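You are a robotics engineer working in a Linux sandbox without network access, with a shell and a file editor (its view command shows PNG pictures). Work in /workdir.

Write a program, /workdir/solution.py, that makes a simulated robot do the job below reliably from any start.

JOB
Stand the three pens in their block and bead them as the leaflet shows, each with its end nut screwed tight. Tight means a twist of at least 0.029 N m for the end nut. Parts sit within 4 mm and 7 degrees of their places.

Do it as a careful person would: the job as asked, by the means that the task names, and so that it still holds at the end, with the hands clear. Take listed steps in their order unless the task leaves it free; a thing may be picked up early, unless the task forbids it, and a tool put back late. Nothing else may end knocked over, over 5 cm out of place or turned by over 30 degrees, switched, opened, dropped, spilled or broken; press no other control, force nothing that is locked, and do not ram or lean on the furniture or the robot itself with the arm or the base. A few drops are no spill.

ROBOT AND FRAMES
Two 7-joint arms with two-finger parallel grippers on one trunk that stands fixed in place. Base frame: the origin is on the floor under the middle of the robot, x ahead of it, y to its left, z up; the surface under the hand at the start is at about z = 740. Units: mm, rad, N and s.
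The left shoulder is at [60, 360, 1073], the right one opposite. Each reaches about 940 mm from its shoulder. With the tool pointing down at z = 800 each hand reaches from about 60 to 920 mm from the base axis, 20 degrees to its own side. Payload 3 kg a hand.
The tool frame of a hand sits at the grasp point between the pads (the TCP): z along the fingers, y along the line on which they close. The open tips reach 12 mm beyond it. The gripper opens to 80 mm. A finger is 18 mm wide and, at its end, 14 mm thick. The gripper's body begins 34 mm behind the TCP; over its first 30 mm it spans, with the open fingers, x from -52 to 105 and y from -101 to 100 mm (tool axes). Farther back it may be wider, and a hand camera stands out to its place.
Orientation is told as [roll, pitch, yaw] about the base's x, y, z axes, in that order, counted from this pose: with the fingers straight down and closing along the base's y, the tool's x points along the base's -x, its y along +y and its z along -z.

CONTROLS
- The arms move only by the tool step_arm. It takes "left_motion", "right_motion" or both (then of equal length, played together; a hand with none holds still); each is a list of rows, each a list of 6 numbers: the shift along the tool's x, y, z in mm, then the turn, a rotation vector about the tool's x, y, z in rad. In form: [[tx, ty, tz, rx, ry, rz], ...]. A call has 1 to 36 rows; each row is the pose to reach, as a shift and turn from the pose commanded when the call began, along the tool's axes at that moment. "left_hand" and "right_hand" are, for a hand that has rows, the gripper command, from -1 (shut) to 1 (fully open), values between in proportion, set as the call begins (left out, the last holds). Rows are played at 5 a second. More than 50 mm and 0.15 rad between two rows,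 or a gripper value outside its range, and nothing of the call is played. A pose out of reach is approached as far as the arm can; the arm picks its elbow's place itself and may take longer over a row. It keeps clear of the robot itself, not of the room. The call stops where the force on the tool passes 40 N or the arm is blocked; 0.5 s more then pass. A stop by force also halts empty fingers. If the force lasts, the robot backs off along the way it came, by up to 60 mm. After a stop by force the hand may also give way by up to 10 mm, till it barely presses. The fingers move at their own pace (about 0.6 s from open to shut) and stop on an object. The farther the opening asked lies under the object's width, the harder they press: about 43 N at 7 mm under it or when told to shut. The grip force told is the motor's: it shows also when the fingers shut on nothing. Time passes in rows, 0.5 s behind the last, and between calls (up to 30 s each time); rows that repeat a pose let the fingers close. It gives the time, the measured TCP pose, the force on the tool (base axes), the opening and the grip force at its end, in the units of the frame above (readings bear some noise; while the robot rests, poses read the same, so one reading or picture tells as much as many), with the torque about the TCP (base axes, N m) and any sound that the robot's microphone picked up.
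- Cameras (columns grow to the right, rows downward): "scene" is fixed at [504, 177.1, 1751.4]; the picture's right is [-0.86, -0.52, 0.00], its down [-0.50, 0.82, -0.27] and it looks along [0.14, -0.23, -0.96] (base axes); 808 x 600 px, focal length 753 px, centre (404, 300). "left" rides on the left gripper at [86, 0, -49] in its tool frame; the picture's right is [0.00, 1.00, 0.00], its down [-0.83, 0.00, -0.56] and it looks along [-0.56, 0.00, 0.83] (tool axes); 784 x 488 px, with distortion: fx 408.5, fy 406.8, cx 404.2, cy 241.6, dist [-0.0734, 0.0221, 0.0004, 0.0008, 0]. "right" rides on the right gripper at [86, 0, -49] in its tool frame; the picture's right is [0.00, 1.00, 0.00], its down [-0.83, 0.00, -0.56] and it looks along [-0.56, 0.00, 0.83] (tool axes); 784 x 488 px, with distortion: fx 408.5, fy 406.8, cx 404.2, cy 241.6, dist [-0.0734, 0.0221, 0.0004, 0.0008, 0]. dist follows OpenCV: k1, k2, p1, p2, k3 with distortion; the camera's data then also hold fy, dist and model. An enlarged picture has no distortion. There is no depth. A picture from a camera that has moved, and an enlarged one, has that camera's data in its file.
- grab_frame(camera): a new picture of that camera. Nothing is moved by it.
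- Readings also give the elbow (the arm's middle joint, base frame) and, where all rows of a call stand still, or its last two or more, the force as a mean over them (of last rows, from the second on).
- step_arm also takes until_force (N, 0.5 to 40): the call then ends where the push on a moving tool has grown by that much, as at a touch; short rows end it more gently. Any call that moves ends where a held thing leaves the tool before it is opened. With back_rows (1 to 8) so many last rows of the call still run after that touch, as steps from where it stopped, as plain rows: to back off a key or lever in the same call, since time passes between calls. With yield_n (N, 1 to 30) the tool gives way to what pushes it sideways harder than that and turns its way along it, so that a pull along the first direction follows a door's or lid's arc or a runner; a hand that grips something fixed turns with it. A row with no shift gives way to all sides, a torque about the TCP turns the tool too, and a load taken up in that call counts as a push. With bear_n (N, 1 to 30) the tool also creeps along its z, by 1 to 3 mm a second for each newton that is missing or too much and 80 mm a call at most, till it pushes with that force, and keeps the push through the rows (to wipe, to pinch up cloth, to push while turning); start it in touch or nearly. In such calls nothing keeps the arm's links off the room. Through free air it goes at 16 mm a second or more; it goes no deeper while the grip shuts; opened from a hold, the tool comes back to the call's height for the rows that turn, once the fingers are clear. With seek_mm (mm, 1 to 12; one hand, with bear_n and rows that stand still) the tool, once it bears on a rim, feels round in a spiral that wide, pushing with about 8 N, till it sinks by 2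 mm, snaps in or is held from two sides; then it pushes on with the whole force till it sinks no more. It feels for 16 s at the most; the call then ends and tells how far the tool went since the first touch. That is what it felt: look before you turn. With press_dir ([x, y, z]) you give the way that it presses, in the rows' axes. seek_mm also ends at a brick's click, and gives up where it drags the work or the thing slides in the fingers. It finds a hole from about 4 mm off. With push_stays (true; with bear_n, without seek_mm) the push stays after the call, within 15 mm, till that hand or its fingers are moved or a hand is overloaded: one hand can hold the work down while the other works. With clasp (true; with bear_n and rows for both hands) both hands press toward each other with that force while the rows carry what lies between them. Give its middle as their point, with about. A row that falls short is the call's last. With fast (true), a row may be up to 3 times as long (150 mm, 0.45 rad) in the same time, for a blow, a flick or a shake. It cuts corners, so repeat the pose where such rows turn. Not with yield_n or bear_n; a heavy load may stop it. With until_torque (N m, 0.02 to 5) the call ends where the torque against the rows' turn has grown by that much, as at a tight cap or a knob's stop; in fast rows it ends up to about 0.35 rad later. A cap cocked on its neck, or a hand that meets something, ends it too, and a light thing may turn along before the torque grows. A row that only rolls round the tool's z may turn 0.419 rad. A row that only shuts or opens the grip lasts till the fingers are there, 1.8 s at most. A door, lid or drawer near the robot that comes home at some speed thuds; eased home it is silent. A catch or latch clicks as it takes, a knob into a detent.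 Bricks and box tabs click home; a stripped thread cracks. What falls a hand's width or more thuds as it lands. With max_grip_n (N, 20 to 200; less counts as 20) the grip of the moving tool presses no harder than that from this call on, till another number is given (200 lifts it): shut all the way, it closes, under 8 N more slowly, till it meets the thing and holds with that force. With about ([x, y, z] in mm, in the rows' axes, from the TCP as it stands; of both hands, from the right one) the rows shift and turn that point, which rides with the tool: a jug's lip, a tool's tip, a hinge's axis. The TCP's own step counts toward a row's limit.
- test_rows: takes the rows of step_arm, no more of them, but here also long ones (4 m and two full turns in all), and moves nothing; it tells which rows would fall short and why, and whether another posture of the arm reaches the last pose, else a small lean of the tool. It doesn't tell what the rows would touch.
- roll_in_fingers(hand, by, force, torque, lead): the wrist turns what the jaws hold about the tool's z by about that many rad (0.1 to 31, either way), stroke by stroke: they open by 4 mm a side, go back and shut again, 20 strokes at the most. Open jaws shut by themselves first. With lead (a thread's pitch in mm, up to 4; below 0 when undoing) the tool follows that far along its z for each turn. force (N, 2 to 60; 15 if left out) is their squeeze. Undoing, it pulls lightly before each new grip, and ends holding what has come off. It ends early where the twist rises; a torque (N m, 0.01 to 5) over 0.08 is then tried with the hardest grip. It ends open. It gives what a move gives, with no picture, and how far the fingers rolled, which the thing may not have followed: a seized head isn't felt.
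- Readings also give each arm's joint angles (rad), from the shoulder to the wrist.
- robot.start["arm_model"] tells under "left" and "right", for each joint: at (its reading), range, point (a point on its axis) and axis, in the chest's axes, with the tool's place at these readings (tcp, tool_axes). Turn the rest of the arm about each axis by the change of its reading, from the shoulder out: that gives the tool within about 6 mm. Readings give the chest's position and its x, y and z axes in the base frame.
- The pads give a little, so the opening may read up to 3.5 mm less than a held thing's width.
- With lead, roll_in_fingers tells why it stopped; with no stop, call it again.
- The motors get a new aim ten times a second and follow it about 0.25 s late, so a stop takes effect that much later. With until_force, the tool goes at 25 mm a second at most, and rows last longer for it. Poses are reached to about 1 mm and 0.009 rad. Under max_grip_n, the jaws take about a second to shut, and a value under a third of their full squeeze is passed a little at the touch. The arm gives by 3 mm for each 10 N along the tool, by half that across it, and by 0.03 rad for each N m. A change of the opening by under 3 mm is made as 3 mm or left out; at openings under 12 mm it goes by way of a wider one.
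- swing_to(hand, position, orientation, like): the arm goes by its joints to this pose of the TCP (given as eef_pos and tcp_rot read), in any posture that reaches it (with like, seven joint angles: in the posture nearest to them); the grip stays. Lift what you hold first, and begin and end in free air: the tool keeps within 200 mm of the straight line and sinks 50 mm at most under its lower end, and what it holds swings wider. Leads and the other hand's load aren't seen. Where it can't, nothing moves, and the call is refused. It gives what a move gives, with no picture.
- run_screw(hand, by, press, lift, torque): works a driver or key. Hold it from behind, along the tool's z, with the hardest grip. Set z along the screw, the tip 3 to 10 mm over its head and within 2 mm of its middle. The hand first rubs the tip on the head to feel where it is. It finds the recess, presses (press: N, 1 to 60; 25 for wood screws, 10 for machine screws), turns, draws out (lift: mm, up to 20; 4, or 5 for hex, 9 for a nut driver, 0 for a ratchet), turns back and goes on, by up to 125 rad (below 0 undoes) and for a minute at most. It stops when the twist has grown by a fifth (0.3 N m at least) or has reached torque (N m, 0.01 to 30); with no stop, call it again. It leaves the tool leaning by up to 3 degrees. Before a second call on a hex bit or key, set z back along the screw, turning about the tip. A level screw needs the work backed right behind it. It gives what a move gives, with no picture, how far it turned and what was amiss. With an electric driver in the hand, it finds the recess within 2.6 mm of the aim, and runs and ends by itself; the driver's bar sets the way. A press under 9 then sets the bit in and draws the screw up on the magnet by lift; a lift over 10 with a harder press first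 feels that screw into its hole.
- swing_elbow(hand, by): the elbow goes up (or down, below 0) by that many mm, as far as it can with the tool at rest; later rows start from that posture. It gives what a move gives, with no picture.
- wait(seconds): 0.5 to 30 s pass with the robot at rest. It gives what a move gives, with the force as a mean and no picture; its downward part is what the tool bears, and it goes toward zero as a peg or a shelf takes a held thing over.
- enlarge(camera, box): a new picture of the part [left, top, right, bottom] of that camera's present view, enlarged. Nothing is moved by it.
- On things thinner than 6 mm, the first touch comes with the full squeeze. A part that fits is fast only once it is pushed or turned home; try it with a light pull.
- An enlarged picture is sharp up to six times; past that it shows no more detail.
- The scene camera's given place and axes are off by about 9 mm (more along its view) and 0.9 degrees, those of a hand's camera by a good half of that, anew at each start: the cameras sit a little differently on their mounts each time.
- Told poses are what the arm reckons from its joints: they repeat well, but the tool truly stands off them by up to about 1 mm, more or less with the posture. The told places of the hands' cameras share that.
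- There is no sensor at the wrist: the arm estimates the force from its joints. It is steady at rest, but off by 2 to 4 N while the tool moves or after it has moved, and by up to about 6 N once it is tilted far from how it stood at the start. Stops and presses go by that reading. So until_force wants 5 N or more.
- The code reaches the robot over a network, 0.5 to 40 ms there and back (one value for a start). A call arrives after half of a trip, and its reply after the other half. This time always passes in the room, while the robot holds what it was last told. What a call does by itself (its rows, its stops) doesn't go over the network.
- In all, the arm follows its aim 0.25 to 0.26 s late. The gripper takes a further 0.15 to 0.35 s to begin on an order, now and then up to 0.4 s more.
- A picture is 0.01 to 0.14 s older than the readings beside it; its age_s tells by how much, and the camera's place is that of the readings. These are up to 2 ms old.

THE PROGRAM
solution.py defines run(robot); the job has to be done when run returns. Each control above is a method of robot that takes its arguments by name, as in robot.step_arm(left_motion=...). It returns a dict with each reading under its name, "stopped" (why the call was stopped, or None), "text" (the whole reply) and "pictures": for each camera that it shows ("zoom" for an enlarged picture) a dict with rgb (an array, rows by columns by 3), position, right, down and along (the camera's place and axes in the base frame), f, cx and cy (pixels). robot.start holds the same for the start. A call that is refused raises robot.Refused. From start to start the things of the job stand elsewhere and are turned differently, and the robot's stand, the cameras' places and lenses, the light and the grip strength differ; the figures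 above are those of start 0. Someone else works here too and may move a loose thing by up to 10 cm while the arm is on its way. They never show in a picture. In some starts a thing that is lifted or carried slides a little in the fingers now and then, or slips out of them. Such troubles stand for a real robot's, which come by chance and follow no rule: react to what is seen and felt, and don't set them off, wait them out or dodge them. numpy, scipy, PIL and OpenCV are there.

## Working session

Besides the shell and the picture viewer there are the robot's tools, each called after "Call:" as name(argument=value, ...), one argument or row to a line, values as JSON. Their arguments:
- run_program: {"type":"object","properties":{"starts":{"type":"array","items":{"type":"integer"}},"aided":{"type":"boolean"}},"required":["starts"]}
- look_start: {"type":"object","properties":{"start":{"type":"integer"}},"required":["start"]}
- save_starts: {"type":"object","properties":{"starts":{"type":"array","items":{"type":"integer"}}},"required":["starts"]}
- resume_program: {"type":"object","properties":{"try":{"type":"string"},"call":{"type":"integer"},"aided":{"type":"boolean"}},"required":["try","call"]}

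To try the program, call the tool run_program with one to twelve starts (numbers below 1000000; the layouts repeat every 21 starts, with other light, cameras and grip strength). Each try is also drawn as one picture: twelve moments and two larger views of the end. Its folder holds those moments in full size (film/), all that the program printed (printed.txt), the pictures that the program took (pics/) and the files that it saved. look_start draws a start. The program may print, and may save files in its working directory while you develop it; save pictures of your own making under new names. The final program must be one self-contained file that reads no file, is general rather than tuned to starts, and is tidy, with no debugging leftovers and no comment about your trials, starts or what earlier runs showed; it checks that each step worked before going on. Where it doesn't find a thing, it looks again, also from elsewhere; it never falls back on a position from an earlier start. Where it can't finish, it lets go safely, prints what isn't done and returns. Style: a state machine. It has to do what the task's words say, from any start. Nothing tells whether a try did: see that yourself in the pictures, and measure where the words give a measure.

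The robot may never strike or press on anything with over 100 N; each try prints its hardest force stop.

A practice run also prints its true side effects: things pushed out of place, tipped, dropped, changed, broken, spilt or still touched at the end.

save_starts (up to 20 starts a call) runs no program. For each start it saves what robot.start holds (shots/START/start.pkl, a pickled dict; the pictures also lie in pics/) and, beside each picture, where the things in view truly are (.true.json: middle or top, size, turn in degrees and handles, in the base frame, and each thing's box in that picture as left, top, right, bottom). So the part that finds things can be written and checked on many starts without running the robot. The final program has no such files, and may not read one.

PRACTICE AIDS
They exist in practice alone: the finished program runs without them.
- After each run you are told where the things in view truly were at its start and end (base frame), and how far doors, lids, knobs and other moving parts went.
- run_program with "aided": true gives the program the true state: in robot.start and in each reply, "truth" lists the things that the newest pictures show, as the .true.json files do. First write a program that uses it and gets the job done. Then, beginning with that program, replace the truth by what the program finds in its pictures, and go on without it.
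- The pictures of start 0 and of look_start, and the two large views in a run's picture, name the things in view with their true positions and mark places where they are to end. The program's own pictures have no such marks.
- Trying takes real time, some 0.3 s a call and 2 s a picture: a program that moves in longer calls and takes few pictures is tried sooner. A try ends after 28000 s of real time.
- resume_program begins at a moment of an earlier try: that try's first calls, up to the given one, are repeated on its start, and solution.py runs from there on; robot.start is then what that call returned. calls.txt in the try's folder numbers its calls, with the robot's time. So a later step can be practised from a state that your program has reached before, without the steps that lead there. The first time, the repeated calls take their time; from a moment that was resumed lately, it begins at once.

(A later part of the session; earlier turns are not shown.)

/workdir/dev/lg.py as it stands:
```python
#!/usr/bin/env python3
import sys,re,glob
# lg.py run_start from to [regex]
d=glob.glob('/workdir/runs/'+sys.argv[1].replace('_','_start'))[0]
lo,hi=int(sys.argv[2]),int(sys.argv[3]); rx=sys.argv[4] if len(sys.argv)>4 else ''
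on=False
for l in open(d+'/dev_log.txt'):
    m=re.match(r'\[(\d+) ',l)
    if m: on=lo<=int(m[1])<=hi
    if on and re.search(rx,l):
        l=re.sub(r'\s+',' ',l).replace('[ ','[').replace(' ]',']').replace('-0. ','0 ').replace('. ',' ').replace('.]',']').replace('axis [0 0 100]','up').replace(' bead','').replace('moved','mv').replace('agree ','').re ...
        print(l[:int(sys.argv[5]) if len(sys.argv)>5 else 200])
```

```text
truly, at the end (base frame, mm): pen block middle [649.0, 27.0, 763.0], turned -90.0 degrees; pink pen middle [648.0, 97.0, 822.0], turned -104.0 degrees; white round bead middle [648.0, 97.0, 840.0], turned 160.0 degrees; red diamond bead middle [648.0, 96.0, 860.0], turned 85.0 degrees; yellow round bead middle [648.0, 96.0, 880.0], turned -8.0 degrees; teal pen middle [648.0, 27.0, 822.0], turned -102.0 degrees; blue barrel bead middle [647.0, 26.0, 840.0], turned -11.0 degrees; white diamond bead middle [647.0, 26.0, 860.0], turned -17.0 degrees; green round bead middle [647.0, 26.0, 880.0], turned 95.0 degrees; black pen middle [648.0, -43.0, 822.0], turned -103.0 degrees; orange round bead middle [648.0, -43.0, 840.0], turned -158.0 degrees; purple barrel bead middle [648.0, -43.0, 860.0], turned 22.0 degrees; pink diamond bead middle [648.0, -42.0, 880.0], turned -98.0 degrees; end nut middle [647.0, 26.0, 898.0], turned -83.0 degrees; end nut middle [648.0, 96.0, 898.0], turned -51.0 degrees; end nut middle [648.0, -43.0, 898.0], turned -72.0 degrees
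Setback in set_down: the right arm did not get to [ 711. -213.  807.]: stopped in row 9 (right hand): the held thing left the tool; the commanded pose is now the measured one
The black pen stands.
The teal pen stands.
The pink pen stands.
The white round bead is on the pink pen.
The blue barrel bead is on the teal pen.
The orange round bead is on the black pen.
The red diamond bead is on the pink pen.
The white diamond bead is on the teal pen.
The purple barrel bead is on the black pen.
The yellow round bead is on the pink pen.
The green round bead is on the teal pen.
The pink diamond bead is on the black pen.
The steel nut is on the pink pen.
The steel nut is on the teal pen.
The steel nut is on the black pen.
The nut on the black pen is tight.
The nut on the teal pen is tight.
The nut on the pink pen is tight.
The three pens are beaded and their nuts are tight.

start 128: the program ran to its end; ended at 1511 s after 1055 calls; force stops 0; side effects: none; picture: runs/056_start128/film.png
truly, at the start (base frame, mm): pen block middle [740.0, 60.0, 763.0], turned -90.0 degrees; pink pen middle [716.0, 352.0, 759.0], turned -85.0 degrees; white round bead middle [616.0, -182.0, 750.0], turned -64.0 degrees; red diamond bead middle [640.0, -121.0, 750.0], turned -36.0 degrees; yellow round bead middle [842.0, -4.0, 750.0], turned -24.0 degrees; teal pen middle [720.0, 301.0, 759.0], turned -85.0 degrees; blue barrel bead middle [787.0, -376.0, 750.0], turned -138.0 degrees; white diamond bead middle [827.0, -75.0, 750.0], turned 94.0 degrees; green round bead middle [660.0, -35.0, 750.0], turned 77.0 degrees; black pen middle [712.0, 401.0, 759.0], turned -85.0 degrees; orange round bead middle [832.0, -399.0, 750.0], turned 154.0 degrees; purple barrel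 bead middle [601.0, -21.0, 750.0], turned -171.0 degrees; pink diamond bead middle [706.0, -240.0, 758.0], turned -88.0 degrees; end nut middle [756.0, -238.0, 756.0], turned -88.0 degrees; end nut middle [754.0, -190.0, 756.0], turned -88.0 degrees; end nut middle [800.0, -270.0, 754.0], turned -89.0 degrees
truly, at the end (base frame, mm): pen block middle [686.0, 40.0, 763.0], turned -82.0 degrees; pink pen middle [677.0, 109.0, 822.0], turned -93.0 degrees; white round bead middle [677.0, 109.0, 840.0], turned -73.0 degrees; red diamond bead middle [678.0, 109.0, 860.0], turned -45.0 degrees; yellow round bead middle [678.0, 109.0, 880.0], turned 11.0 degrees; teal pen middle [687.0, 40.0, 822.0], turned -92.0 degrees; blue barrel bead middle [688.0, 40.0, 840.0], turned -110.0 degrees; white diamond bead middle [689.0, 40.0, 860.0], turned 125.0 degrees; green round bead middle [690.0, 40.0, 880.0], turned 88.0 degrees; black pen middle [698.0, -28.0, 822.0], turned -94.0 degrees; orange round bead middle [699.0, -27.0, 840.0], turned -179.0 degrees; purple barrel bead middle [700.0, -27.0, 860.0], turned -160.0 degrees; pink diamond bead middle [700.0, -27.0, 880.0], turned -67.0 degrees; end nut middle [690.0, 40.0, 898.0], turned -73.0 degrees; end nut middle [678.0, 108.0, 898.0], turned -98.0 degrees; end nut middle [701.0, -26.0, 898.0], turned -52.0 degrees
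The black pen stands.
The teal pen stands.
The pink pen stands.
The white round bead is on the pink pen.
The blue barrel bead is on the teal pen.
The orange round bead is on the black pen.
The red diamond bead is on the pink pen.
Setback in fetch: the white diamond bead is not where it was
The white diamond bead is on the teal pen.
The purple barrel bead is on the black pen.
The yellow round bead is on the pink pen.
The green round bead is on the teal pen.
The pink diamond bead is on the black pen.
The steel nut is on the pink pen.
The steel nut is on the teal pen.
The steel nut is on the black pen.
The nut on the black pen is tight.
The nut on the teal pen is tight.
The nut on the pink pen is tight.
The three pens are beaded and their nuts are tight.

start 129: the program ran to its end; ended at 1629 s after 1151 calls; force stops 0; side effects: none; picture: runs/056_start129/film.png
truly, at the start (base frame, mm): pen block middle [747.0, 192.0, 763.0], turned 1.0 degrees; pink pen middle [848.0, 367.0, 759.0], turned -105.0 degrees; white round bead middle [600.0, -300.0, 750.0], turned 164.0 degrees; red diamond bead middle [849.0, 96.0, 750.0], turned 42.0 degrees; yellow round bead middle [789.0, 118.0, 750.0], turned -93.0 degrees; teal pen middle [835.0, 317.0, 759.0], turned -105.0 degrees; blue barrel bead middle [747.0, -288.0, 750.0], turned -35.0 degrees; white diamond bead middle [719.0, 82.0, 750.0], turned 144.0 degrees; green round bead middle [663.0, 34.0, 750.0], turned 23.0 degrees; black pen middle [861.0, 415.0, 759.0], turned -105.0 degrees; orange round bead middle [811.0, -273.0, 750.0], turned -52.0 degrees; purple barrel bead middle [835.0, 263.0, 750.0], turned 16.0 degrees; pink diamond bead middle [689.0, -148.0, 758.0], turned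 -85.0 degrees; end nut middle [739.0, -144.0, 756.0], turned -85.0 degrees; end nut middle [735.0, -96.0, 756.0], turned -85.0 degrees; end nut middle [762.0, -249.0, 746.0], turned -82.0 degrees
truly, at the end (base frame, mm): pen block middle [613.0, -11.0, 763.0], turned -82.0 degrees; pink pen middle [604.0, 58.0, 822.0], turned -73.0 degrees; white round bead middle [605.0, 58.0, 840.0], turned -159.0 degrees; red diamond bead middle [605.0, 58.0, 860.0], turned 30.0 degrees; yellow round bead middle [605.0, 58.0, 880.0], turned -106.0 degrees; teal pen middle [615.0, -11.0, 822.0], turned -96.0 degrees; blue barrel bead middle [615.0, -11.0, 840.0], turned -4.0 degrees; white diamond bead middle [617.0, -11.0, 860.0], turned 152.0 degrees; green round bead middle [617.0, -11.0, 880.0], turned 152.0 degrees; black pen middle [623.0, -81.0, 822.0], turned -94.0 degrees; orange round bead middle [623.0, -81.0, 840.0], turned -29.0 degrees; purple barrel bead middle [623.0, -80.0, 860.0], turned 35.0 degrees; pink diamond bead middle [623.0, -80.0, 880.0], turned 163.0 degrees; end nut middle [618.0, -10.0, 898.0], turned -77.0 degrees; end nut middle [605.0, 57.0, 898.0], turned -69.0 degrees; end nut middle [623.0, -81.0, 898.0], turned -133.0 degrees
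Setback in set_down: the right arm did not get to [ 705. -260.  799.]: stopped in row 8 (right hand): the held thing left the tool; the commanded pose is now the measured one
Setback in set_down: the right arm did not get to [ 665. -320.  801.]: stopped in row 9 (right hand): the held thing left the tool; the commanded pose is now the measured one
The black pen stands.
Setback in insert: the teal pen is not between the fingers
The teal pen stands.
The pink pen stands.
The white round bead is on the pink pen.
The blue barrel bead is on the teal pen.
The orange round bead is on the black pen.
The red diamond bead is on the pink pen.
The white diamond bead is on the teal pen.
The purple barrel bead is on the black pen.
The yellow round bead is on the pink pen.
The green round bead is on the teal pen.
The pink diamond bead is on the black pen.
The steel nut is on the pink pen.
The steel nut is on the teal pen.
The steel nut is on the black pen.
The nut on the black pen is tight.
The nut on the teal pen is tight.
The nut on the pink pen is tight.
The three pens are beaded and their nuts are tight.

start 130: the program ran to its end; ended at 1420 s after 1023 calls; force stops 0; side effects: none; picture: runs/056_start130/film.png
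truly, at the start (base frame, mm): pen block middle [643.0, 369.0, 763.0], turned -82.0 degrees; pink pen middle [823.0, 385.0, 759.0], turned -83.0 degrees; white round bead middle [638.0, -197.0, 750.0], turned -100.0 degrees; red diamond bead middle [650.0, 112.0, 750.0], turned -90.0 degrees; yellow round bead middle [887.0, 111.0, 750.0], turned 42.0 degrees; teal pen middle [830.0, 334.0, 759.0], turned -83.0 degrees; blue barrel bead middle [738.0, -227.0, 758.0], turned -177.0 degrees; white diamond bead middle [842.0, 30.0, 750.0], turned 64.0 degrees; green round bead middle [709.0, 137.0, 750.0], turned -116.0 degrees; black pen middle [817.0, 435.0, 759.0], turned -83.0 degrees; orange round bead middle [762.0, -283.0, 750.0], turned 116.0 degrees; purple barrel bead middle [715.0, 89.0, 750.0], turned -100.0 degrees; pink diamond bead middle [730.0, -169.0, 758.0], turned -90.0 degrees; end nut middle [780.0, -169.0, 756.0], turned -90.0 degrees; end nut middle [786.0, -104.0, 754.0], turned -109.0 degrees; end nut middle [834.0, -203.0, 754.0], turned -77.0 degrees
truly, at the end (base frame, mm): pen block middle [649.0, -46.0, 763.0], turned -90.0 degrees; pink pen middle [649.0, 24.0, 822.0], turned -83.0 degrees; red diamond bead middle [650.0, 23.0, 860.0], turned -43.0 degrees; yellow round bead middle [650.0, 24.0, 880.0], turned -91.0 degrees; teal pen middle [649.0, -47.0, 822.0], turned -80.0 degrees; blue barrel bead middle [649.0, -47.0, 840.0], turned -110.0 degrees; white diamond bead middle [649.0, -48.0, 860.0], turned 136.0 degrees; green round bead middle [649.0, -48.0, 880.0], turned -57.0 degrees; black pen middle [648.0, -117.0, 822.0], turned -101.0 degrees; orange round bead middle [647.0, -117.0, 840.0], turned 91.0 degrees; purple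 barrel bead middle [647.0, -117.0, 860.0], turned -5.0 degrees; pink diamond bead middle [647.0, -118.0, 880.0], turned 170.0 degrees; end nut middle [649.0, -47.0, 898.0], turned -70.0 degrees; end nut middle [650.0, 24.0, 898.0], turned -134.0 degrees; end nut middle [647.0, -117.0, 898.0], turned -113.0 degrees; handle ring middle [790.0, -680.0, 790.0], turned -70.0 degrees
The black pen stands.
The teal pen stands.
The pink pen stands.
The white round bead is on the pink pen.
The blue barrel bead is on the teal pen.
The orange round bead is on the black pen.
The red diamond bead is on the pink pen.
The white diamond bead is on the teal pen.
The purple barrel bead is on the black pen.
The yellow round bead is on the pink pen.
The green round bead is on the teal pen.
The pink diamond bead is on the black pen.
The steel nut is on the pink pen.
The steel nut is on the teal pen.
The steel nut is on the black pen.
The nut on the black pen is tight.
The nut on the teal pen is tight.
The nut on the pink pen is tight.
The three pens are beaded and their nuts are tight.

start 131: the program ran to its end; ended at 2339 s after 1644 calls; force stops 0; side effects: none; picture: runs/056_start131/film.png
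truly, at the start (base frame, mm): pen block middle [723.0, -42.0, 763.0], turned 176.0 degrees; pink pen middle [692.0, 288.0, 759.0], turned -101.0 degrees; white round bead middle [589.0, -339.0, 750.0], turned 76.0 degrees; red diamond bead middle [843.0, 64.0, 750.0], turned 0.0 degrees; yellow round bead middle [597.0, 89.0, 750.0], turned 91.0 degrees; teal pen middle [682.0, 238.0, 759.0], turned -101.0 degrees; blue barrel bead middle [753.0, -395.0, 750.0], turned 32.0 degrees; white diamond bead middle [799.0, 100.0, 750.0], turned -137.0 degrees; green round bead middle [727.0, 157.0, 750.0], turned 131.0 degrees; black pen middle [701.0, 337.0, 759.0], turned -101.0 degrees; orange round bead middle [846.0, -366.0, 750.0], turned 128.0 degrees; purple barrel bead middle [650.0, -113.0, 750.0], turned 30.0 degrees; pink diamond bead middle [588.0, -137.0, 750.0], turned -72.0 degrees; end nut middle [730.0, -269.0, 756.0], turned -90.0 degrees; end nut middle [753.0, -209.0, 754.0], turned -3.0 degrees; end nut middle [780.0, -317.0, 756.0], turned -90.0 degrees
truly, at the end (base frame, mm): pen block middle [650.0, 50.0, 763.0], turned 98.0 degrees; pink pen middle [662.0, -20.0, 822.0], turned -91.0 degrees; white round bead middle [662.0, -20.0, 840.0], turned 104.0 degrees; red diamond bead middle [663.0, -20.0, 860.0], turned 144.0 degrees; yellow round bead middle [664.0, -20.0, 880.0], turned 63.0 degrees; teal pen middle [651.0, 51.0, 822.0], turned -28.0 degrees; blue barrel bead middle [652.0, 51.0, 840.0], turned 63.0 degrees; white diamond bead middle [652.0, 52.0, 860.0], turned -134.0 degrees; green round bead middle [653.0, 52.0, 880.0], turned -126.0 degrees; black pen middle [641.0, 119.0, 822.0], turned 108.0 degrees; orange round bead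 middle [641.0, 119.0, 840.0], turned 163.0 degrees; purple barrel bead middle [642.0, 119.0, 860.0], turned -13.0 degrees; pink diamond bead middle [642.0, 120.0, 880.0], turned -69.0 degrees; end nut middle [653.0, 52.0, 898.0], turned -67.0 degrees; end nut middle [665.0, -20.0, 898.0], turned 46.0 degrees; end nut middle [642.0, 120.0, 898.0], turned -56.0 degrees
Setback in calibrate: the pictures of the bead board do not agree
Setback in calibrate: the pictures of the bead board do not agree
Setback in calibrate: the pictures of the bead board do not agree
Setback in set_down: the right arm did not get to [ 698. -234.  809.]: stopped in row 7 (right hand): the held thing left the tool; the commanded pose is now the measured one
Not found: the steel nut
Not found: the steel nut
Not found: the steel nut
Setback in lift: the right arm did not get to [721. -43. 806.]: stopped in row 3 (right hand): the held thing left the tool; the commanded pose is now the measured one
The pink pen stands.
Setback in insert: the left arm did not get to [709. 432. 807.]: stopped in row 3 (left hand): the held thing left the tool; the commanded pose is now the measured one
The teal pen stands.
Setback in insert: the black pen is not between the fingers
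The black pen stands.
The white round bead is on the pink pen.
The blue barrel bead is on the teal pen.
The orange round bead is on the black pen.
The red diamond bead is on the pink pen.
The white diamond bead is on the teal pen.
The purple barrel bead is on the black pen.
The yellow round bead is on the pink pen.
The green round bead is on the teal pen.
The pink diamond bead is on the black pen.
The steel nut is on the pink pen.
The steel nut is on the teal pen.
The steel nut is on the black pen.
The nut on the pink pen is tight.
The nut on the teal pen is tight.
The nut on the black pen is tight.
The three pens are beaded and their nuts are tight.

start 132: the program ran to its end; ended at 1979 s after 1385 calls; force stops 0; side effects: none; picture: runs/056_start132/film.png
truly, at the start (base frame, mm): pen block middle [772.0, 139.0, 763.0], turned -169.0 degrees; pink pen middle [664.0, 311.0, 759.0], turned -84.0 degrees; white round bead middle [680.0, -267.0, 758.0], turned -90.0 degrees; red diamond bead middle [610.0, 129.0, 750.0], turned 34.0 degrees; yellow round bead middle [650.0, -59.0, 750.0], turned 149.0 degrees; teal pen middle [669.0, 260.0, 759.0], turned -84.0 degrees; blue barrel bead middle [680.0, -398.0, 750.0], turned 47.0 degrees; white diamond bead middle [853.0, 24.0, 750.0], turned 46.0 degrees; green round bead middle [765.0, 43.0, 750.0], turned 157.0 degrees; black pen middle [658.0, 361.0, 759.0], turned -84.0 degrees; orange round bead middle [897.0, -266.0, 750.0], turned 19.0 degrees; purple barrel bead middle [735.0, -102.0, 758.0], turned 178.0 degrees; pink diamond bead middle [593.0, -213.0, 750.0], turned 69.0 degrees; end nut middle [730.0, -219.0, 756.0], turned -90.0 degrees; end nut middle [730.0, -171.0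, 756.0], turned -90.0 degrees; end nut middle [780.0, -267.0, 756.0], turned -90.0 degrees
truly, at the end (base frame, mm): pen block middle [649.0, 24.0, 763.0], turned -81.0 degrees; pink pen middle [639.0, 93.0, 822.0], turned -93.0 degrees; white round bead middle [639.0, 93.0, 840.0], turned -51.0 degrees; red diamond bead middle [639.0, 93.0, 860.0], turned -77.0 degrees; yellow round bead middle [639.0, 94.0, 880.0], turned -171.0 degrees; teal pen middle [650.0, 25.0, 822.0], turned -115.0 degrees; blue barrel bead middle [650.0, 26.0, 840.0], turned -156.0 degrees; white diamond bead middle [651.0, 26.0, 860.0], turned -88.0 degrees; green round bead middle [652.0, 26.0, 880.0], turned 82.0 degrees; black pen middle [660.0, -44.0, 822.0], turned -93.0 degrees; orange round bead middle [661.0, -43.0, 840.0], turned 4.0 degrees; purple barrel bead middle [661.0, -42.0, 860.0], turned 105.0 degrees; pink diamond bead middle [662.0, -42.0, 880.0], turned 88.0 degrees; end nut middle [639.0, 93.0, 898.0], turned -93.0 degrees; end nut middle [662.0, -42.0, 898.0], turned -68.0 degrees; end nut middle [652.0, 27.0, 898.0], turned -52.0 degrees
Setback in set_down: the right arm did not get to [ 665. -340.  801.]: stopped in row 9 (right hand): the held thing left the tool; the commanded pose is now the measured one
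The black pen stands.
Setback in insert: the left arm was stopped in its swing: stopped (left hand): the held thing left the tool; the commanded pose is now the measured one
Setback in insert: the left arm was stopped in its swing: stopped (left hand): the held thing left the tool; the commanded pose is now the measured one
The teal pen stands.
The pink pen stands.
The white round bead is on the pink pen.
Setback in thread: the right arm did not get to [677. -11. 935.]: stopped in row 5 (right hand): the held thing left the tool; the commanded pose is now the measured one
Setback in fetch: the fingers did not get hold of the blue barrel bead
The blue barrel bead is on the teal pen.
The orange round bead is on the black pen.
The red diamond bead is on the pink pen.
The white diamond bead is on the teal pen.
The purple barrel bead is on the black pen.
The yellow round bead is on the pink pen.
The green round bead is on the teal pen.
The pink diamond bead is on the black pen.
The steel nut is on the pink pen.
The steel nut is on the teal pen.
The steel nut is on the black pen.
The nut on the black pen is tight.
The nut on the teal pen is tight.
The nut on the pink pen is tight.
The three pens are beaded and their nuts are tight.

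start 133: the program ran to its end; ended at 1972 s after 1510 calls; force stops 0; side effects: none; picture: runs/056_start133/film.png
truly, at the start (base frame, mm): pen block middle [764.0, 199.0, 763.0], turned -58.0 degrees; pink pen middle [768.0, 419.0, 759.0], turned -89.0 degrees; white round bead middle [599.0, -138.0, 750.0], turned -55.0 degrees; red diamond bead middle [604.0, -13.0, 750.0], turned -70.0 degrees; yellow round bead middle [597.0, 51.0, 750.0], turned -63.0 degrees; teal pen middle [769.0, 368.0, 759.0], turned -89.0 degrees; blue barrel bead middle [816.0, -273.0, 750.0], turned 15.0 degrees; white diamond bead middle [622.0, 158.0, 750.0], turned -107.0 degrees; green round bead middle [613.0, 205.0, 750.0], turned 173.0 degrees; black pen middle [768.0, 469.0, 759.0], turned -89.0 degrees; orange round bead middle [658.0, -258.0, 750.0], turned 137.0 degrees; purple barrel bead middle [576.0, 120.0, 750.0], turned 124.0 degrees; pink diamond bead middle [652.0, -121.0, 758.0], turned 63.0 degrees; end nut middle [725.0, -137.0, 756.0], turned -97.0 degrees; end nut middle [717.0, -45.0, 754.0], turned -10.0 degrees; end nut middle [769.0, -190.0, 756.0], turned -97.0 degrees
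truly, at the end (base frame, mm): pen block middle [639.0, 40.0, 763.0], turned -99.0 degrees; pink pen middle [649.0, 109.0, 822.0], turned -111.0 degrees; white round bead middle [649.0, 109.0, 840.0], turned -80.0 degrees; red diamond bead middle [650.0, 109.0, 860.0], turned -38.0 degrees; yellow round bead middle [674.0, 310.0, 750.0], turned -26.0 degrees; teal pen middle [639.0, 39.0, 822.0], turned -90.0 degrees; blue barrel bead middle [640.0, 39.0, 840.0], turned 51.0 degrees; white diamond bead middle [639.0, 39.0, 860.0], turned -153.0 degrees; green round bead middle [645.0, 220.0, 750.0], turned 173.0 degrees; black pen middle [628.0, -29.0, 822.0], turned -110.0 degrees; orange round bead middle [628.0, -29.0, 840.0], turned 154.0 degrees; purple barrel bead middle [628.0, -29.0, 860.0], turned 124.0 degrees; pink diamond bead middle [653.0, -121.0, 758.0], turned 63.0 degrees; end nut middle [725.0, -138.0, 756.0], turned -97.0 degrees; end nut middle [727.0, -258.0, 748.0], turned -98.0 degrees; end nut middle [769.0, -192.0, 756.0], turned -97.0 degrees
Setback in set_down: the left arm did not get to [636.  38. 822.]: stopped in row 7 (left hand): the held thing left the tool; the commanded pose is now the measured one
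Setback in lift: the yellow round bead does not sit well in the fingers
Setback in set_down: the left arm did not get to [636.  38. 822.]: stopped in row 5 (left hand): the held thing left the tool; the commanded pose is now the measured one
The black pen stands.
The teal pen stands.
The pink pen stands.
Setback in thread: the white round bead does not go onto the rod
The white round bead is on the pink pen.
The blue barrel bead is on the teal pen.
Setback in thread: the orange round bead does not go onto the rod
The orange round bead is on the black pen.
The red diamond bead is on the pink pen.
The white diamond bead is on the teal pen.
The purple barrel bead is on the black pen.
Setback in choose: there is no way to take hold of the next thing
Setback in choose: there is no way to take hold of the next thing
Setback in choose: there is no way to take hold of the next thing
Setback in choose: there is no way to take hold of the next thing
Setback in choose: there is no way to take hold of the next thing
Setback in choose: there is no way to take hold of the next thing
Setback in choose: there is no way to take hold of the next thing
Setback in choose: there is no way to take hold of the next thing
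Not done: the pink pen lacks its yellow round bead, steel nut; the teal pen lacks its green round bead, steel nut; the black pen lacks its pink diamond bead, steel nut

start 134: the program ran to its end; ended at 1392 s after 983 calls; force stops 0; side effects: none; picture: runs/056_start134/film.png
truly, at the start (base frame, mm): pen block middle [604.0, 134.0, 763.0], turned -87.0 degrees; pink pen middle [723.0, 443.0, 759.0], turned -97.0 degrees; white round bead middle [704.0, -245.0, 750.0], turned 24.0 degrees; red diamond bead middle [775.0, 85.0, 750.0], turned 83.0 degrees; yellow round bead middle [788.0, 143.0, 750.0], turned 9.0 degrees; teal pen middle [717.0, 392.0, 759.0], turned -97.0 degrees; blue barrel bead middle [724.0, -231.0, 750.0], turned -117.0 degrees; white diamond bead middle [739.0, -36.0, 758.0], turned 17.0 degrees; green round bead middle [770.0, 333.0, 750.0], turned -127.0 degrees; black pen middle [728.0, 492.0, 759.0], turned -97.0 degrees; orange round bead middle [649.0, -232.0, 750.0], turned 95.0 degrees; purple barrel bead middle [705.0, 178.0, 750.0], turned 51.0 degrees; pink diamond bead middle [689.0, -125.0, 758.0], turned 0.0 degrees; end nut middle [730.0, -119.0, 756.0], turned -90.0 degrees; end nut middle [730.0, -71.0, 756.0], turned -90.0 degrees; end nut middle [795.0, -168.0, 754.0], turned -121.0 degrees
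truly, at the end (base frame, mm): pen block middle [624.0, 25.0, 763.0], turned -98.0 degrees; pink pen middle [634.0, 93.0, 822.0], turned -109.0 degrees; white round bead middle [634.0, 93.0, 840.0], turned 29.0 degrees; red diamond bead middle [635.0, 93.0, 860.0], turned -153.0 degrees; yellow round bead middle [635.0, 93.0, 880.0], turned 11.0 degrees; teal pen middle [624.0, 24.0, 822.0], turned -108.0 degrees; blue barrel bead middle [624.0, 24.0, 840.0], turned -146.0 degrees; white diamond bead middle [624.0, 23.0, 860.0], turned -56.0 degrees; green round bead middle [624.0, 23.0, 880.0], turned -160.0 degrees; black pen middle [614.0, -46.0, 822.0], turned -108.0 degrees; orange round bead middle [614.0, -46.0, 840.0], turned 92.0 degrees; purple barrel bead middle [614.0, -47.0, 860.0], turned 133.0 degrees; pink diamond bead middle [614.0, -47.0, 880.0], turned -123.0 degrees; end nut middle [635.0, 92.0, 898.0], turned -100.0 degrees; end nut middle [614.0, -47.0, 898.0], turned -87.0 degrees; end nut middle [624.0, 23.0, 898.0], turned -54.0 degrees
The black pen stands.
The teal pen stands.
The pink pen stands.
The white round bead is on the pink pen.
The blue barrel bead is on the teal pen.
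The orange round bead is on the black pen.
The red diamond bead is on the pink pen.
The white diamond bead is on the teal pen.
The purple barrel bead is on the black pen.
The yellow round bead is on the pink pen.
The green round bead is on the teal pen.
The pink diamond bead is on the black pen.
The steel nut is on the pink pen.
The steel nut is on the teal pen.
The steel nut is on the black pen.
The nut on the black pen is tight.
The nut on the teal pen is tight.
The nut on the pink pen is tight.
The three pens are beaded and their nuts are tight.

start 135: the program ran to its end; ended at 1630 s after 1173 calls; force stops 0; side effects: none; picture: runs/056_start135/film.png
truly, at the start (base frame, mm): pen block middle [757.0, 73.0, 763.0], turned -87.0 degrees; pink pen middle [682.0, 346.0, 759.0], turned -92.0 degrees; white round bead middle [728.0, -334.0, 750.0], turned 53.0 degrees; red diamond bead middle [689.0, -55.0, 750.0], turned 179.0 degrees; yellow round bead middle [675.0, 138.0, 750.0], turned 169.0 degrees; teal pen middle [680.0, 295.0, 759.0], turned -92.0 degrees; blue barrel bead middle [780.0, -350.0, 750.0], turned -86.0 degrees; white diamond bead middle [638.0, -64.0, 750.0], turned -47.0 degrees; green round bead middle [849.0, 98.0, 750.0], turned -74.0 degrees; black pen middle [684.0, 396.0, 759.0], turned -92.0 degrees; orange round bead middle [791.0, -196.0, 750.0], turned 142.0 degrees; purple barrel bead middle [584.0, 50.0, 750.0], turned -169.0 degrees; pink diamond bead middle [603.0, -269.0, 758.0], turned -27.0 degrees; end nut middle [664.0, -252.0, 756.0], turned -82.0 degrees; end nut middle [592.0, -160.0, 754.0], turned -135.0 degrees; end nut middle [736.0, -294.0, 754.0], turned -97.0 degrees
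truly, at the end (base frame, mm): pen block middle [673.0, 38.0, 763.0], turned -82.0 degrees; pink pen middle [665.0, 107.0, 822.0], turned -91.0 degrees; white round bead middle [666.0, 107.0, 840.0], turned 96.0 degrees; red diamond bead middle [666.0, 108.0, 860.0], turned 125.0 degrees; yellow round bead middle [666.0, 107.0, 880.0], turned -169.0 degrees; teal pen middle [674.0, 37.0, 822.0], turned -70.0 degrees; blue barrel bead middle [675.0, 38.0, 840.0], turned -52.0 degrees; white diamond bead middle [675.0, 38.0, 860.0], turned -25.0 degrees; green round bead middle [675.0, 37.0, 880.0], turned -74.0 degrees; black pen middle [684.0, -32.0, 822.0], turned -94.0 degrees; orange round bead middle [684.0, -32.0, 840.0], turned -178.0 degrees; purple barrel bead middle [684.0, -32.0, 860.0], turned 169.0 degrees; pink diamond bead middle [684.0, -32.0, 880.0], turned -2.0 degrees; end nut middle [684.0, -32.0, 898.0], turned -67.0 degrees; end nut middle [667.0, 107.0, 898.0], turned -16.0 degrees; end nut middle [674.0, 37.0, 898.0], turned -43.0 degrees
Setback in set_down: the left arm did not get to [745. 100. 769.]: stopped in row 1 (left hand): the held thing left the tool; the commanded pose is now the measured one
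The black pen stands.
The teal pen stands.
The pink pen stands.
Setback in fetch: the white round bead is not where it was
The white round bead is on the pink pen.
The blue barrel bead is on the teal pen.
The orange round bead is on the black pen.
The red diamond bead is on the pink pen.
The white diamond bead is on the teal pen.
The purple barrel bead is on the black pen.
The yellow round bead is on the pink pen.
The green round bead is on the teal pen.
The pink diamond bead is on the black pen.
The steel nut is on the pink pen.
The steel nut is on the teal pen.
The steel nut is on the black pen.
The nut on the black pen is tight.
The nut on the teal pen is tight.
The nut on the pink pen is tight.
The three pens are beaded and their nuts are tight.
```

```bash
cd /workdir; ls; wc -l src/*.py; cat runs/056_start133/printed.txt | head -60; python3 dev/lg.py 056_133 0 100000 "." 200 | tail -70
```

```text
__pycache__
build.sh
dev
pics
runs
shots
solution.py
src
start0
view
    95 src/a_base.py
   227 src/b_arm.py
   173 src/c_view.py
    99 src/d_shapes.py
   103 src/e_survey.py
   558 src/f_table.py
   678 src/g_job.py
  1933 total
Setback in set_down: the left arm did not get to [636.  38. 822.]: stopped in row 7 (left hand): the held thing left the tool; the commanded pose is now the measured one
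Setback in lift: the yellow round bead does not sit well in the fingers
Setback in set_down: the left arm did not get to [636.  38. 822.]: stopped in row 5 (left hand): the held thing left the tool; the commanded pose is now the measured one
The black pen stands.
The teal pen stands.
The pink pen stands.
Setback in thread: the white round bead does not go onto the rod
The white round bead is on the pink pen.
The blue barrel bead is on the teal pen.
Setback in thread: the orange round bead does not go onto the rod
The orange round bead is on the black pen.
The red diamond bead is on the pink pen.
The white diamond bead is on the teal pen.
The purple barrel bead is on the black pen.
Setback in choose: there is no way to take hold of the next thing
Setback in choose: there is no way to take hold of the next thing
Setback in choose: there is no way to take hold of the next thing
Setback in choose: there is no way to take hold of the next thing
Setback in choose: there is no way to take hold of the next thing
Setback in choose: there is no way to take hold of the next thing
Setback in choose: there is no way to take hold of the next thing
Setback in choose: there is no way to take hold of the next thing
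Not done: the pink pen lacks its yellow round bead, steel nut; the teal pen lacks its green round bead, steel nut; the black pen lacks its pink diamond bead, steel nut
[1421 1849s] loc 2 [648 108.6 841.1] mv [-1.4 -0.1 -0.1] axis [-1.6 0.2 100] 0.60 | white round err [-1 -0.4 1.1] t 0 
[1421 1849s] loc 2 [648.9 109.1 861.2] mv [-0.2 0.4 -0] axis [-1.6 0.2 100] 0.74 | red diamond err [-1.1 0.1 1.2] t 0 
[1421 1849s] loc 2 [653.2 111 883.7] mv [4.5 2.3 2.5] axis [-1.6 0.2 100] -0.03 | red diamond err [3.2 2 23.7] t 0 
[1421 1849s] loc 2 [644.7 104.7 899.3] mv [-3.7 -4.1 -0.8] axis [-1.6 0.2 100] 0.18 | red diamond err [-5.3 -4.3 39.3] t 0 
[1425 1853s] loc 2 [638.6 38.8 842.5] mv [-2.1 0.1 0.4] axis [0.9 -0.7 100] 0.73 | blue barrel err [-1.4 -0.2 2.5] t 1 
[1425 1853s] loc 2 [639.1 38.9 841.2] mv [-0.3 0 0.1] axis [-0.6 -0.9 100] 0.65 | blue barrel err [-0.9 -0.1 1.2] t 1 
[1425 1853s] loc 2 [638.2 38.6 861.4] mv [-1.1 -0.1 0.3] axis [-0.6 -0.9 100] 0.72 | white diamond err [-0.8 -0.4 1.4] t 1 
[1425 1853s] loc 2 [643.9 34.6 884] mv [4.7 -3.9 2.9] axis [-0.6 -0.9 100] 0.08 | white diamond err [4.9 -4.4 24] t 1 
[1425 1853s] loc 2 [635.8 42.5 896.4] mv [-3.3 4.1 -3.6] axis [-0.6 -0.9 100] 0.17 | white diamond err [-3.2 3.5 36.4] t 1 
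[1433 1864s] loc 2 [627.3 -29.3 841.7] mv [-2.7 0.5 -0.4] axis [0.9 0.1 100] 0.65 | orange round err [-0.7 -0.3 1.7] t 0 
[1433 1864s] loc 2 [628.1 -28.9 839.7] mv [-0.4 0.6 -0.5] axis [-1.3 0.6 100] 0.43 | orange round err [0.1 0.1 -0.3] t 0 
[1433 1864s] loc 2 [627.7 -29.3 860.1] mv [-0.5 0.2 -0.1] axis [-1.3 0.6 100] 0.70 | purple barrel err [-0.3 -0.3 0.1] t 0 
[1433 1864s] loc 2 [631.1 -33.1 883.2] mv [3.2 -3.8 3] axis [-1.3 0.6 100] 0.03 | purple barrel err [3.1 -4.1 23.2] t 0 
[1433 1864s] loc 2 [624.4 -25.2 901.7] mv [-3.3 4 2.5] axis [-1.3 0.6 100] 0.09 | purple barrel err [-3.6 3.8 41.7] t 0 
[1433 1864s] find_parts 
[1433 1864s] choose 
[1433 1864s] SETBACK there is no way to take hold of the next thing 
[1433 1864s] recover 
[1436 1872s] survey 
[1450 1886s] find_fixtures 
[1450 1886s] find_pens 
[1450 1886s] fit 6 [728.7 -114.9 740] mv [-3.3 1.1 0] az 83.1 share 0.74 
[1450 1886s] fit 6 [740.4 418 740] mv [0.4 0 -0] az -89.5 share 0.92 
[1454 1896s] fit 2 [639.7 39.2 740.9] mv [-0.3 1.2 0.9] az -98.7 share 0.66 
[1454 1896s] loc 2 [639.7 39.2 764.1] mv [-0.3 1.2 0.9] up 0.82 | pen block err [0.7 -0.8 1.1] t 0 
[1458 1900s] loc 2 [648.4 108.8 842.7] mv [-2.1 0.5 0.4] axis [0.2 -0.1 100] 0.72 | white round err [-0.6 -0.2 2.7] t 0 
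[1458 1900s] loc 2 [648.2 108.4 841.1] mv [-1.2 -0.1 -0.2] axis [-1.7 0.3 100] 0.61 | white round err [-0.8 -0.6 1.1] t 0 
[1458 1900s] loc 2 [649 109 861.2] mv [-0.1 0.3 -0] axis [-1.7 0.3 100] 0.75 | red diamond err [-1 0 1.2] t 0 
[1458 1900s] loc 2 [652.7 112.4 884.3] mv [4 3.7 3] axis [-1.7 0.3 100] -0.01 | red diamond err [2.7 3.4 24.3] t 0 
[1458 1900s] loc 2 [645.4 104.4 899.1] mv [-3 -4.3 -1.1] axis [-1.7 0.3 100] 0.17 | red diamond err [-4.6 -4.6 39.1] t 0 
[1462 1904s] loc 2 [638.3 39.2 842.5] mv [-2.3 0.7 0.2] axis [0.9 -0.7 100] 0.73 | blue barrel err [-1.7 0.2 2.5] t 1 
[1462 1904s] loc 2 [638.9 39.4 841.1] mv [-0.3 0.3 0.1] axis [-0.9 -0.3 100] 0.65 | blue barrel err [-1.1 0.4 1.1] t 1 
[1462 1904s] loc 2 [638 39 861.3] mv [-1 0.1 0.2] axis [-0.9 -0.3 100] 0.73 | white diamond err [-1 0 1.3] t 1 
[1462 1904s] loc 2 [642.7 35.1 883.9] mv [3.8 -3.8 2.9] axis [-0.9 -0.3 100] 0.10 | white diamond err [3.7 -3.9 23.9] t 1 
[1462 1904s] loc 2 [634.2 43.5 896.6] mv [-4.6 4.6 -3.4] axis [-0.9 -0.3 100] 0.20 | white diamond err [-4.8 4.5 36.6] t 1 
[1470 1914s] loc 2 [627.5 -29.3 841.4] mv [-2.5 0.6 -1] axis [1 0.1 100] 0.65 | orange round err [-0.5 -0.3 1.4] t 0 
[1470 1914s] loc 2 [628.5 -28.9 839.3] mv [-0.1 0.7 -0.6] axis [-1 0.7 100] 0.42 | orange round err [0.5 0.1 -0.7] t 0 
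[1470 1914s] loc 2 [627.9 -29.3 859.9] mv [-0.5 0.2 -0] axis [-1 0.7 100] 0.70 | purple barrel err [-0.1 -0.3 -0.1] t 0 
[1470 1914s] loc 2 [631.8 -33.4 882.9] mv [3.6 -4 3] axis [-1 0.7 100] 0.04 | purple barrel err [3.8 -4.4 22.9] t 0 
[1470 1914s] loc 2 [623.6 -25.2 902.3] mv [-4.4 4.1 3.4] axis [-1 0.7 100] 0.10 | purple barrel err [-4.4 3.8 42.3] t 0 
[1470 1914s] find_parts 
[1470 1914s] choose 
[1470 1914s] SETBACK there is no way to take hold of the next thing 
[1470 1914s] recover 
[1473 1922s] survey 
[1487 1937s] find_fixtures 
[1487 1937s] find_pens 
[1487 1937s] fit 6 [728.6 -115 740] mv [-3.4 1 0] az 83.2 share 0.76 
[1487 1937s] fit 6 [740.2 418 740] mv [0.2 0 -0] az -89.6 share 0.91 
[1491 1946s] fit 2 [639.6 39.4 740.7] mv [-0.4 1.4 0.7] az -98.7 share 0.66 
[1491 1946s] loc 2 [639.6 39.4 763.9] mv [-0.4 1.4 0.7] up 0.82 | pen block err [0.6 -0.6 0.9] t 0 
[1495 1949s] loc 2 [648.6 108.8 842.6] mv [-1.8 0.4 0.4] axis [0.2 -0.2 100] 0.71 | white round err [-0.4 -0.2 2.6] t 0 
[1495 1949s] loc 2 [648.3 108.4 840.9] mv [-1.1 -0.2 -0.2] axis [-1.4 0.1 100] 0.60 | white round err [-0.7 -0.6 0.9] t 0 
[1495 1949s] loc 2 [649.3 108.9 861] mv [0.1 0.3 -0.2] axis [-1.4 0.1 100] 0.73 | red diamond err [-0.7 -0.1 1] t 0 
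[1495 1949s] loc 2 [653.1 104.8 884.6] mv [4.2 -3.9 3.4] axis [-1.4 0.1 100] 0.01 | red diamond err [3.1 -4.2 24.6] t 0 
[1495 1949s] loc 2 [644.9 104.6 899.4] mv [-3.8 -4.1 -0.7] axis [-1.4 0.1 100] 0.18 | red diamond err [-5.1 -4.4 39.4] t 0 
[1499 1954s] loc 2 [638.2 38.9 842.7] mv [-2.4 0.2 0.5] axis [1 -0.7 100] 0.73 | blue barrel err [-1.8 -0.1 2.7] t 1 
[1499 1954s] loc 2 [638.8 39 841.4] mv [-0.4 0.1 0.2] axis [-0.8 -0.8 100] 0.65 | blue barrel err [-1.2 0 1.4] t 1 
[1499 1954s] loc 2 [637.9 38.7 861.5] mv [-1.1 -0.1 0.3] axis [-0.8 -0.8 100] 0.73 | white diamond err [-1.1 -0.3 1.5] t 1 
[1499 1954s] loc 2 [644 34.3 883.9] mv [5.1 -4.3 2.7] axis [-0.8 -0.8 100] 0.08 | white diamond err [5 -4.7 23.9] t 1 
[1499 1954s] loc 2 [634.9 42.8 896.8] mv [-3.8 4.3 -3.4] axis [-0.8 -0.8 100] 0.18 | white diamond err [-4.1 3.8 36.8] t 1 
[1507 1964s] loc 2 [627.8 -29.3 841.2] mv [-2.2 0.5 -1] axis [1 0.1 100] 0.66 | orange round err [-0.2 -0.3 1.2] t 0 
[1507 1964s] loc 2 [627.7 -29.2 839.9] mv [-1 0.4 0.2] axis [-0.6 0.5 100] 0.43 | orange round err [-0.3 -0.2 -0.1] t 0 
[1507 1964s] loc 2 [628.2 -29.3 859.7] mv [-0.4 0.1 -0] axis [-0.6 0.5 100] 0.71 | purple barrel err [0.2 -0.3 -0.3] t 0 
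[1507 1964s] loc 2 [631.7 -33 882.9] mv [3.2 -3.7 3.2] axis [-0.6 0.5 100] 0.04 | purple barrel err [3.7 -4 22.9] t 0 
[1507 1964s] loc 2 [624.2 -25.1 901.9] mv [-4.1 4.1 3.2] axis [-0.6 0.5 100] 0.09 | purple barrel err [-3.8 3.9 41.9] t 0 
[1507 1964s] find_parts 
[1507 1964s] choose 
[1507 1964s] SETBACK there is no way to take hold of the next thing 
[1507 1964s] finish 
```

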